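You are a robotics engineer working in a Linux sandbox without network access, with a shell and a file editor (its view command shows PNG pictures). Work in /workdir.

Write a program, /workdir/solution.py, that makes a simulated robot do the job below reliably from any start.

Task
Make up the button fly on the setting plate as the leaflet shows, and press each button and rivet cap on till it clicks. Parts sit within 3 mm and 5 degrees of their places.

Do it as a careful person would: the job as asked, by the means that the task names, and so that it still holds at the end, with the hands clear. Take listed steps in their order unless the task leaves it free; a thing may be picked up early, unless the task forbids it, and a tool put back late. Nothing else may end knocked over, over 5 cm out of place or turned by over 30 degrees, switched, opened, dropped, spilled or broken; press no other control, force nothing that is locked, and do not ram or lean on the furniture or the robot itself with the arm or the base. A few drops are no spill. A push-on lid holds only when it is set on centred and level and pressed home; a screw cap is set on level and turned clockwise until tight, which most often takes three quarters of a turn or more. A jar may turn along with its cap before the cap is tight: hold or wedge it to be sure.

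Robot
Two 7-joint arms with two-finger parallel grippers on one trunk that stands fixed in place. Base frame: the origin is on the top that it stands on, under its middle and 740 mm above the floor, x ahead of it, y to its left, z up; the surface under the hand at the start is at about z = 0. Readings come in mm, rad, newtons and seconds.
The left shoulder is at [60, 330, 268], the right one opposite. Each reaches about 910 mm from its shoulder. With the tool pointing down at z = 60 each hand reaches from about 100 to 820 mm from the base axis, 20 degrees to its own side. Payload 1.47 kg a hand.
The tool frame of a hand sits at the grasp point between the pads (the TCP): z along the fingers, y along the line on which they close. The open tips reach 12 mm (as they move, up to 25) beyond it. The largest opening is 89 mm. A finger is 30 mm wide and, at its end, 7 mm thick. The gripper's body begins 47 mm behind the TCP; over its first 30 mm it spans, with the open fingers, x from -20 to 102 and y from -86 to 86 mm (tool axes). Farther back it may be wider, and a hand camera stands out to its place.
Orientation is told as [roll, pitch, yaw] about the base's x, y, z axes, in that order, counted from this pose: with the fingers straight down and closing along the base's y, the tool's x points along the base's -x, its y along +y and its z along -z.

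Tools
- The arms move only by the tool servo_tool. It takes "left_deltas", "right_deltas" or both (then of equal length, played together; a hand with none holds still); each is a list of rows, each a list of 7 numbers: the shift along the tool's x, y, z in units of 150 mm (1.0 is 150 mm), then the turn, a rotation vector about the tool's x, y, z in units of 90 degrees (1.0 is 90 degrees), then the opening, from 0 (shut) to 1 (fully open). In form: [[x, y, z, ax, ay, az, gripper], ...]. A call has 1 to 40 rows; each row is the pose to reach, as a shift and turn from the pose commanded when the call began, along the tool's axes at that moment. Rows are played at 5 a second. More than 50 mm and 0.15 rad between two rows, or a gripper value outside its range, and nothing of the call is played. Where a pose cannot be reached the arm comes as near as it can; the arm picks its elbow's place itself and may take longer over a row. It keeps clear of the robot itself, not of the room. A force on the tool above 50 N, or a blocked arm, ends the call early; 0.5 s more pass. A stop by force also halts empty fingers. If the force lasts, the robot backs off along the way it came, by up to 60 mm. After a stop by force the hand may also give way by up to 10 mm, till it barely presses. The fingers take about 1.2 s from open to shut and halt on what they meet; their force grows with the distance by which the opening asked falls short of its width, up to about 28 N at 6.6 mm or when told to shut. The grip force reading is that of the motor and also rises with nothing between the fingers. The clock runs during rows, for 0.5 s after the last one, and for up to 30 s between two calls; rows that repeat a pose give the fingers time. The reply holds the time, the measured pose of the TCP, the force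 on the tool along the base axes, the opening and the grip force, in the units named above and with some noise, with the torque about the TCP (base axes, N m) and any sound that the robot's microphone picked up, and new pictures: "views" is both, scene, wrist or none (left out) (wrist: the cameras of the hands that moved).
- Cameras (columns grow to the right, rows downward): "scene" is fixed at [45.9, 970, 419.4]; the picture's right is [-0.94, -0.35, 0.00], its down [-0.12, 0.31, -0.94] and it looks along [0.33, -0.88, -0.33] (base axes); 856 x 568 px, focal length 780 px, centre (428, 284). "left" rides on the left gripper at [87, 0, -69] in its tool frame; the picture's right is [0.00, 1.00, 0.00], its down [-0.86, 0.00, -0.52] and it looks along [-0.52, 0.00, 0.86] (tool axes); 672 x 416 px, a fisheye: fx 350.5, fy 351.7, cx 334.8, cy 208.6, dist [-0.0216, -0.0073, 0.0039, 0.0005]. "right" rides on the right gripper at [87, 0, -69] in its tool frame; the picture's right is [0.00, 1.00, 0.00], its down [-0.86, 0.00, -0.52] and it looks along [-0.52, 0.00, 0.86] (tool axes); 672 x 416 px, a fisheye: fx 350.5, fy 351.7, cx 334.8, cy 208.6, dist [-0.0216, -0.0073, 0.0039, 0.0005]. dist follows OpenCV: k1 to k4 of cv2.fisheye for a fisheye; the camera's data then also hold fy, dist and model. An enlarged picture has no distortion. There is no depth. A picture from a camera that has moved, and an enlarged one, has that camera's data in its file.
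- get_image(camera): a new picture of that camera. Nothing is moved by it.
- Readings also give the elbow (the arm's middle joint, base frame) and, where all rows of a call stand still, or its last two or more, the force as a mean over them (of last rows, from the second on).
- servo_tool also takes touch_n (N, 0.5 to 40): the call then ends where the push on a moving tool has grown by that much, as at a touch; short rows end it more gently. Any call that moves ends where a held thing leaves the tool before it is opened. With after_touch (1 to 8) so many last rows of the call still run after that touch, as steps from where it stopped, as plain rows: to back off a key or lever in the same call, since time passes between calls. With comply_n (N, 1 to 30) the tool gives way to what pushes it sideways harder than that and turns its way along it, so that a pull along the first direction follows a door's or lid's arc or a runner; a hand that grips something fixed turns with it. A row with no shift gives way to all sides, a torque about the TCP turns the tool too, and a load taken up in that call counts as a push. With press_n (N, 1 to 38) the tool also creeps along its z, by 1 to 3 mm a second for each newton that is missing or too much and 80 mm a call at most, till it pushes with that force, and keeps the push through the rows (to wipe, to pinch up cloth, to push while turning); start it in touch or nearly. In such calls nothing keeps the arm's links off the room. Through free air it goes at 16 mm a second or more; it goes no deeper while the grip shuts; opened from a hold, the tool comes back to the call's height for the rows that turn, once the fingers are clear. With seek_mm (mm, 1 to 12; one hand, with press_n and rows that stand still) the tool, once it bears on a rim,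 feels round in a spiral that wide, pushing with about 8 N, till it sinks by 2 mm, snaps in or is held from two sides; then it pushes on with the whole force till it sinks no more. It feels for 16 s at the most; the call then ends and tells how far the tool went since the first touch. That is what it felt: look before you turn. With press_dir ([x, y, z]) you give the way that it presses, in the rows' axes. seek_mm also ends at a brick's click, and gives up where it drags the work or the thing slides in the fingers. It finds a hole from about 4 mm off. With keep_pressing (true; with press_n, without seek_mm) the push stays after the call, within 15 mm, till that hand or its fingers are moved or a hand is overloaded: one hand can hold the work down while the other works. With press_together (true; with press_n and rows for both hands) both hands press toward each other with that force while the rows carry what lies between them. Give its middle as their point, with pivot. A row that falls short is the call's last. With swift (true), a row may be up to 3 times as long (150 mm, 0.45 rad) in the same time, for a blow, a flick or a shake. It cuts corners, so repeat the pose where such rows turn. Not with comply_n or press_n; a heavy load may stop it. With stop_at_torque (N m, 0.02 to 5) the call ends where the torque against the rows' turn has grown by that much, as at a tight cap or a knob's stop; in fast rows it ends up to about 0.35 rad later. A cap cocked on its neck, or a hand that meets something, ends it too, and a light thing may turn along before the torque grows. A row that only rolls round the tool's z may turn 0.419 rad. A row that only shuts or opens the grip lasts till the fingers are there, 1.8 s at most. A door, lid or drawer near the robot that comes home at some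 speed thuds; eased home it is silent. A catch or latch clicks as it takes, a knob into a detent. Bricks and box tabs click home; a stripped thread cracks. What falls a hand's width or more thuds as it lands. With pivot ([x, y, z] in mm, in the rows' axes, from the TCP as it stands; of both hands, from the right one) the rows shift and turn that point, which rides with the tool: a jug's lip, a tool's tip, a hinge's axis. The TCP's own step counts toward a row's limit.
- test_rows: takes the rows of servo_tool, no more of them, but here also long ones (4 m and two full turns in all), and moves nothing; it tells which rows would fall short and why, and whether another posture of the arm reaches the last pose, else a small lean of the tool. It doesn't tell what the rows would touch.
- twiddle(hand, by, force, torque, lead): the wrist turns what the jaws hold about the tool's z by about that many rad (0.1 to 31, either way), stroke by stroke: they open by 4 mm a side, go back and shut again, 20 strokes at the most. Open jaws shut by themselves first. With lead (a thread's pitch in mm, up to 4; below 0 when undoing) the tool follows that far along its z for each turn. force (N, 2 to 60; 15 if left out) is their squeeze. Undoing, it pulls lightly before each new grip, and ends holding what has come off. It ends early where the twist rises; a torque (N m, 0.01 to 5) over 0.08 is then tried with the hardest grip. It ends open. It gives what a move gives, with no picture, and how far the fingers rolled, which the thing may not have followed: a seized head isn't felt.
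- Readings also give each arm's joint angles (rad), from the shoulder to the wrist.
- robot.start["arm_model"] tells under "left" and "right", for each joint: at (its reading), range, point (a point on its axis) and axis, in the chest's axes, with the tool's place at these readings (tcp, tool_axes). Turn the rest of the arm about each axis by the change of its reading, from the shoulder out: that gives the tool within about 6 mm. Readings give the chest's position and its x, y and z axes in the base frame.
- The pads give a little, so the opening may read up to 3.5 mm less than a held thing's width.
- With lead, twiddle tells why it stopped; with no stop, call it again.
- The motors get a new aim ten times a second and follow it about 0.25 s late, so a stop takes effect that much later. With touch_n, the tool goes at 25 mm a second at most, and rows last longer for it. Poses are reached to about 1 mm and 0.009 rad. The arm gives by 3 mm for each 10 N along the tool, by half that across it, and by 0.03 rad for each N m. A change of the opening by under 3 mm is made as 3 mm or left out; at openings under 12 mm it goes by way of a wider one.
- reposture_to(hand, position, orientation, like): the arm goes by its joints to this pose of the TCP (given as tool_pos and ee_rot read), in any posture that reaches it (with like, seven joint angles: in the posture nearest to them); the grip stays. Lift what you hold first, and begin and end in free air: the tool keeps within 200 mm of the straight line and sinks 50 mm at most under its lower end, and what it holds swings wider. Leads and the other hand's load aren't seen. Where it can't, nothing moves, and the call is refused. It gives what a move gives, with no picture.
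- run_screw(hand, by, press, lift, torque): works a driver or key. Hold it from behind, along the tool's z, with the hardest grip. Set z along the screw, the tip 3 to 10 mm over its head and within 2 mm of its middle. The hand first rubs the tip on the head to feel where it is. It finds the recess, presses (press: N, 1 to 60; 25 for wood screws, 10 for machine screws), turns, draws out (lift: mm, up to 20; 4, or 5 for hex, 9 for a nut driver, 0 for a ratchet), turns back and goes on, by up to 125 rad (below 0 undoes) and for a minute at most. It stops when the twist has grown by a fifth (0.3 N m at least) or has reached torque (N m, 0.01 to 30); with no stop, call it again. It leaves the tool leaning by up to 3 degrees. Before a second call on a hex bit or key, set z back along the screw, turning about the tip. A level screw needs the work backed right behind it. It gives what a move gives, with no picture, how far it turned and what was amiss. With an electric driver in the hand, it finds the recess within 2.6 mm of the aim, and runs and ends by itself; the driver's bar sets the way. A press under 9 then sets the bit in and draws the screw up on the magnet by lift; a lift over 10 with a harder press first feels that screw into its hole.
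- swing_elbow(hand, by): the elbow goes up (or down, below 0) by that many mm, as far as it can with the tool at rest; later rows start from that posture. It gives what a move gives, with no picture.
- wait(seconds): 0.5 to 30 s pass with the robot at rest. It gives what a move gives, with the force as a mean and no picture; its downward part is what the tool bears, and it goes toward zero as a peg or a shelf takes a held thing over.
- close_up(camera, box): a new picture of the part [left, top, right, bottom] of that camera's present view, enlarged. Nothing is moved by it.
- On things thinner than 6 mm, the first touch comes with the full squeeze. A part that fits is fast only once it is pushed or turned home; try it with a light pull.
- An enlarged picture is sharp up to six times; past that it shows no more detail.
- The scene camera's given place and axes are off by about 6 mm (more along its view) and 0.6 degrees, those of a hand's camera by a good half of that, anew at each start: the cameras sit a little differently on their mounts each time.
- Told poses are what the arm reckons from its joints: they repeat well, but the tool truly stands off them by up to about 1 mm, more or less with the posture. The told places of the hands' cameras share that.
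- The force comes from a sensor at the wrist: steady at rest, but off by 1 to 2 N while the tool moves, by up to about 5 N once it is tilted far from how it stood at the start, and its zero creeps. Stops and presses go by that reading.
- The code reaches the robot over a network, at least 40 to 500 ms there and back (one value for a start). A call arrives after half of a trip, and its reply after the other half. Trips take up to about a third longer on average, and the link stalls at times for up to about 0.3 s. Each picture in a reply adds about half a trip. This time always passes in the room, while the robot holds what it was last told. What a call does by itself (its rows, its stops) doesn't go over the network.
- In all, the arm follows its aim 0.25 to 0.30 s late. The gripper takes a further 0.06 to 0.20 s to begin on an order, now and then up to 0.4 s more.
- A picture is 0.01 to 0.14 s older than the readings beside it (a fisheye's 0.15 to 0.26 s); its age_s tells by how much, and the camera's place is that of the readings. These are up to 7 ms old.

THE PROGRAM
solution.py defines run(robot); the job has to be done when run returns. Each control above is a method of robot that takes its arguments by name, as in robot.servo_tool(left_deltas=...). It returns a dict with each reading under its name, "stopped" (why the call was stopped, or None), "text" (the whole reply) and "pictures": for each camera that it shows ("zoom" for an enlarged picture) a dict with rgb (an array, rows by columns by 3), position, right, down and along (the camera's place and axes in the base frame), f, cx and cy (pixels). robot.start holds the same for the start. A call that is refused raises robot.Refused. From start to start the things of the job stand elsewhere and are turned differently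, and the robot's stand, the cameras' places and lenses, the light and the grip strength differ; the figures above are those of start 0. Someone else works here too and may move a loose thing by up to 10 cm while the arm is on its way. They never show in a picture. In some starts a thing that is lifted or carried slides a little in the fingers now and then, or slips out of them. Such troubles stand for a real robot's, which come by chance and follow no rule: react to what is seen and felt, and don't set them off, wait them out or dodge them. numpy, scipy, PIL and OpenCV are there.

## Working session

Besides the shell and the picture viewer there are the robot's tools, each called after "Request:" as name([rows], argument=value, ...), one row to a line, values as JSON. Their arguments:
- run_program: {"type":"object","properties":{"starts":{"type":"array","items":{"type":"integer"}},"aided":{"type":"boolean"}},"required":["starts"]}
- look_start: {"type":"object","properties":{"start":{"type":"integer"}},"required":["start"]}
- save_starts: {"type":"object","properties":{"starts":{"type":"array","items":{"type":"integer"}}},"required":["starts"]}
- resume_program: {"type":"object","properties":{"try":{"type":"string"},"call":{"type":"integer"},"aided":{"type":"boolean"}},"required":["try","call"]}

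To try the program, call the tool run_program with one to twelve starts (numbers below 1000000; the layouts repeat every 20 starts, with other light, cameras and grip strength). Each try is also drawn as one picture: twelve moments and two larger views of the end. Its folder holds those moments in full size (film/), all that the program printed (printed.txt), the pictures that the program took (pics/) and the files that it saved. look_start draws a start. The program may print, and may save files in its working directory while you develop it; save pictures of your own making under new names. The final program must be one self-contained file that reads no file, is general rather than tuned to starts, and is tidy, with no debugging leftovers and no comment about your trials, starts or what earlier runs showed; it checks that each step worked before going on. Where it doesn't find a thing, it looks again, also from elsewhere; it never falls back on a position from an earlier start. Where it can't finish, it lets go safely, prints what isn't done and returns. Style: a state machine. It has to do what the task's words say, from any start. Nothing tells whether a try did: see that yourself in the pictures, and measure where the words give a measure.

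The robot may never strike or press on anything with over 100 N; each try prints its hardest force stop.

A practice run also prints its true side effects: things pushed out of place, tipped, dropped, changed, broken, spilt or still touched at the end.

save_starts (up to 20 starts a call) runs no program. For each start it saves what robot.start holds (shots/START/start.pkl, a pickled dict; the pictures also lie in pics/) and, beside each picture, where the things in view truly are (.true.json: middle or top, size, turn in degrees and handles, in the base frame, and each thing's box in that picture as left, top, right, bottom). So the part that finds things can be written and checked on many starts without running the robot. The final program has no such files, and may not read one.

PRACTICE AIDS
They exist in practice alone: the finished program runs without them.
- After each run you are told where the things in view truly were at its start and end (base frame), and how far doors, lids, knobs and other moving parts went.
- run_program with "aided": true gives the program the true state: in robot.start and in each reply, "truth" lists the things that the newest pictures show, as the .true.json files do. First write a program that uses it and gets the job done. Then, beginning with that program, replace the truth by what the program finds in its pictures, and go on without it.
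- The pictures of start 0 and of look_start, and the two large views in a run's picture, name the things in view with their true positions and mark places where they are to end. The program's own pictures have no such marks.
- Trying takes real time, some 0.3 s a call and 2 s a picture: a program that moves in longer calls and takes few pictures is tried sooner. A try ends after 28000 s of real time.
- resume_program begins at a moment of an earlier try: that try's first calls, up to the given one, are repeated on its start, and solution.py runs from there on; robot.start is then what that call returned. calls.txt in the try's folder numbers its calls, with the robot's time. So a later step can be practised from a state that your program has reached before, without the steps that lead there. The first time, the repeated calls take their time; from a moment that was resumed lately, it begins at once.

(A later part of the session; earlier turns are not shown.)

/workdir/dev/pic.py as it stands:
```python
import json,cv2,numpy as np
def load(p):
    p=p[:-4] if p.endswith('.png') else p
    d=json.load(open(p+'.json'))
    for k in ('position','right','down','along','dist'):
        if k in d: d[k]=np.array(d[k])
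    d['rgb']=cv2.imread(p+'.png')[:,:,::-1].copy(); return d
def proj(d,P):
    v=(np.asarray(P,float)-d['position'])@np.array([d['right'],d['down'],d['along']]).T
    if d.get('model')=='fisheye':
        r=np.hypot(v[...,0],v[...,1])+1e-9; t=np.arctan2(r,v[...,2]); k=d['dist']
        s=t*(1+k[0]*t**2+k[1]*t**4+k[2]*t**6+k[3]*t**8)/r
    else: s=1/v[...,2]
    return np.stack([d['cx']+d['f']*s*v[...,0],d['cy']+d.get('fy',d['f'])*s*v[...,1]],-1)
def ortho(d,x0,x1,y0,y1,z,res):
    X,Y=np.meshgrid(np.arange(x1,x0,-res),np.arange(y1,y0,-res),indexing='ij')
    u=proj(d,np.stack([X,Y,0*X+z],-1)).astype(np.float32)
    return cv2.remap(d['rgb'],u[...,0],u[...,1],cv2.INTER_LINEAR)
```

View /workdir/dev/m1.png

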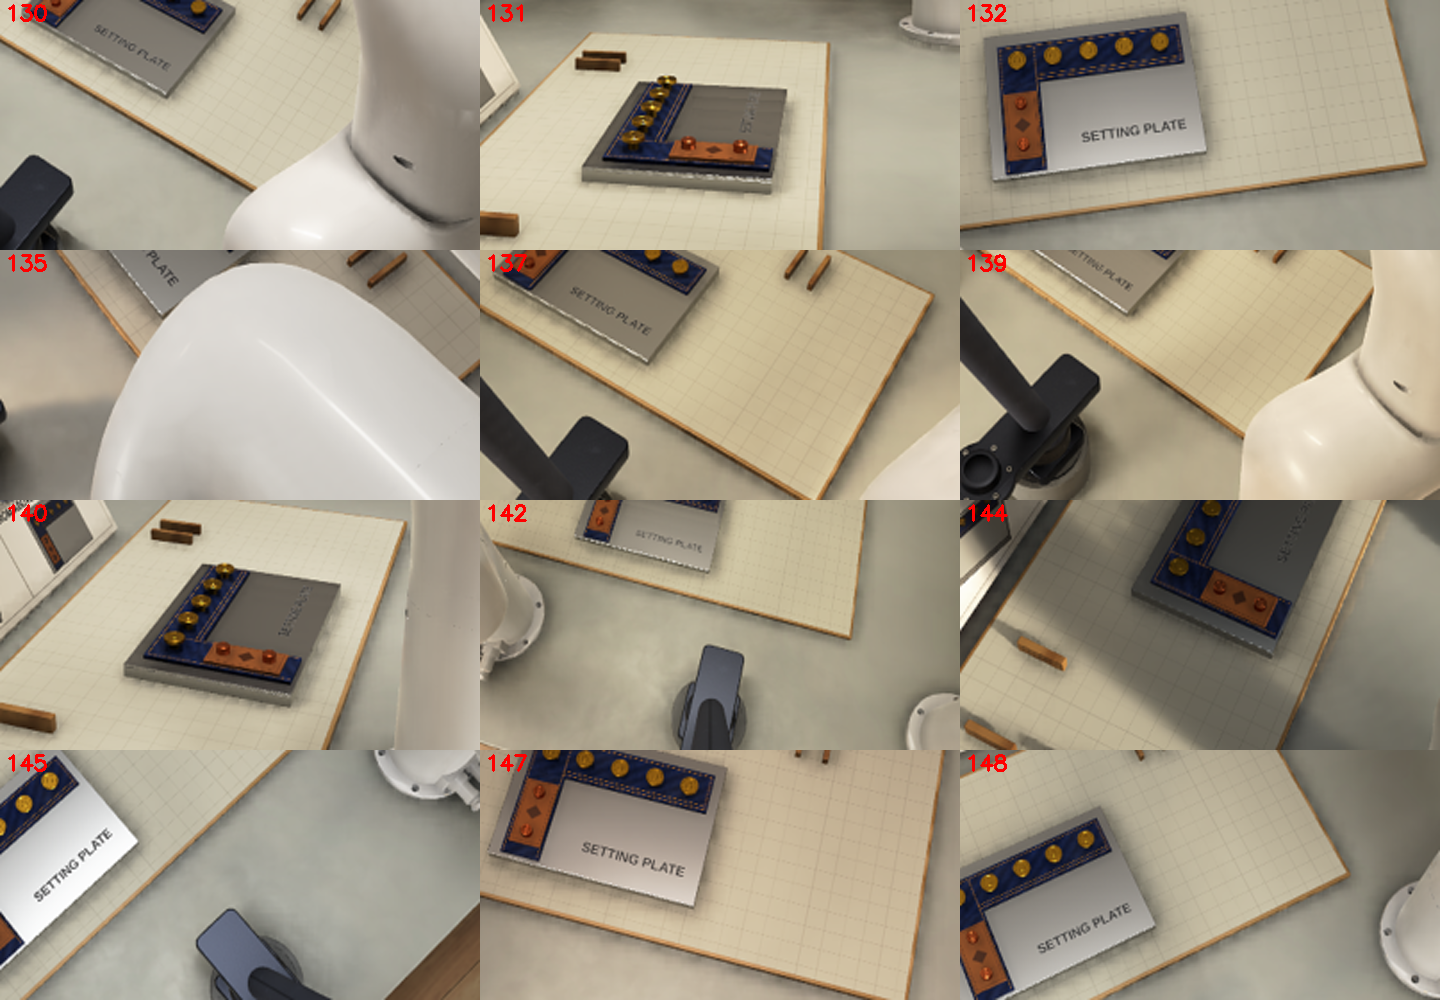

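```bash
cd /workdir/dev; python - <<'EOF'
import cv2,glob,numpy as np
from pic import load,proj
C={130:(365,180),131:(365,180),132:(315,230),135:(365,180),137:(315,230),139:(315,230),140:(315,230),142:(315,230),144:(365,180),145:(315,180),147:(315,230),148:(315,130)}
ims=[]
for s,(x,y) in C.items():
    r='/workdir/runs/027_start%d'%s
    d=load(r+'/pics/000_scene.png'); im=cv2.imread(sorted(glob.glob(r+'/film/*.png'))[-1])
    u=proj(d,[(x+a,y+b,25) for a in(-120,40) for b in(-190,40)])*im.shape[1]/d['rgb'].shape[1]
    c=(u.min(0)+u.max(0))/2; w=int(np.ptp(u,axis=0).max())
    im=cv2.resize(cv2.getRectSubPix(im,(w,w),tuple(c)),(360,360),interpolation=cv2.INTER_CUBIC)
    cv2.putText(im,str(s),(5,20),0,.7,(0,0,255),2); ims.append(im)
cv2.imwrite('m2.png',np.vstack([np.hstack(ims[k:k+4]) for k in range(0,12,4)]))
EOF
cd ..; cmp solution.py runs/027_start130/solution.py && echo same
```

```text
same
```

View /workdir/dev/m2.png

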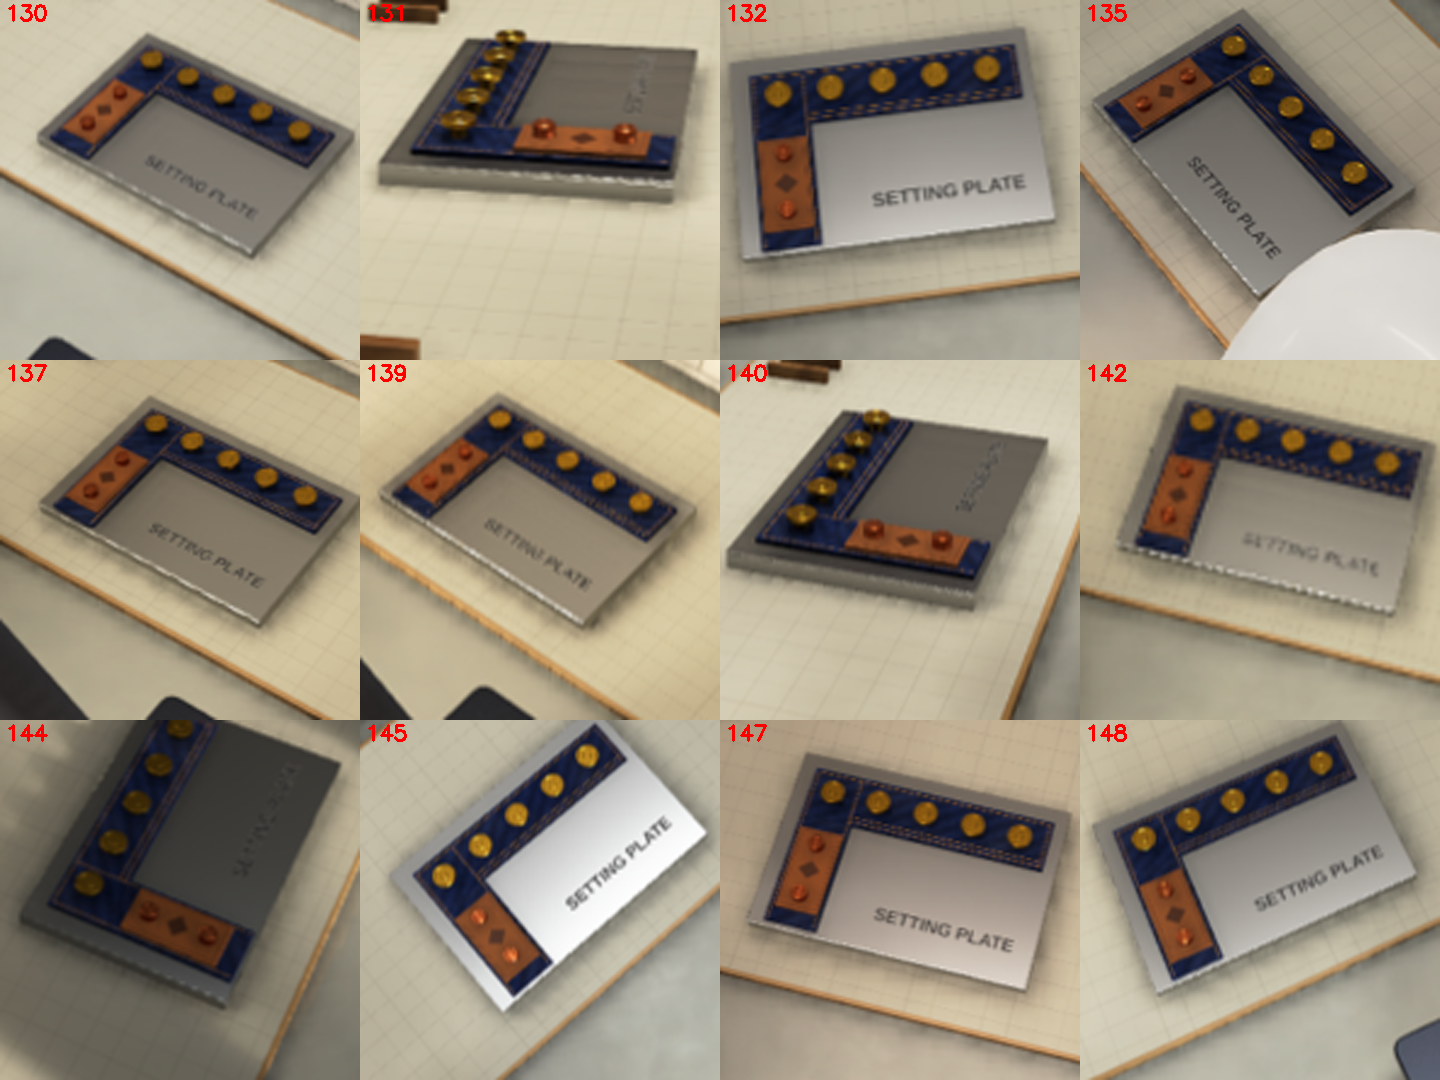

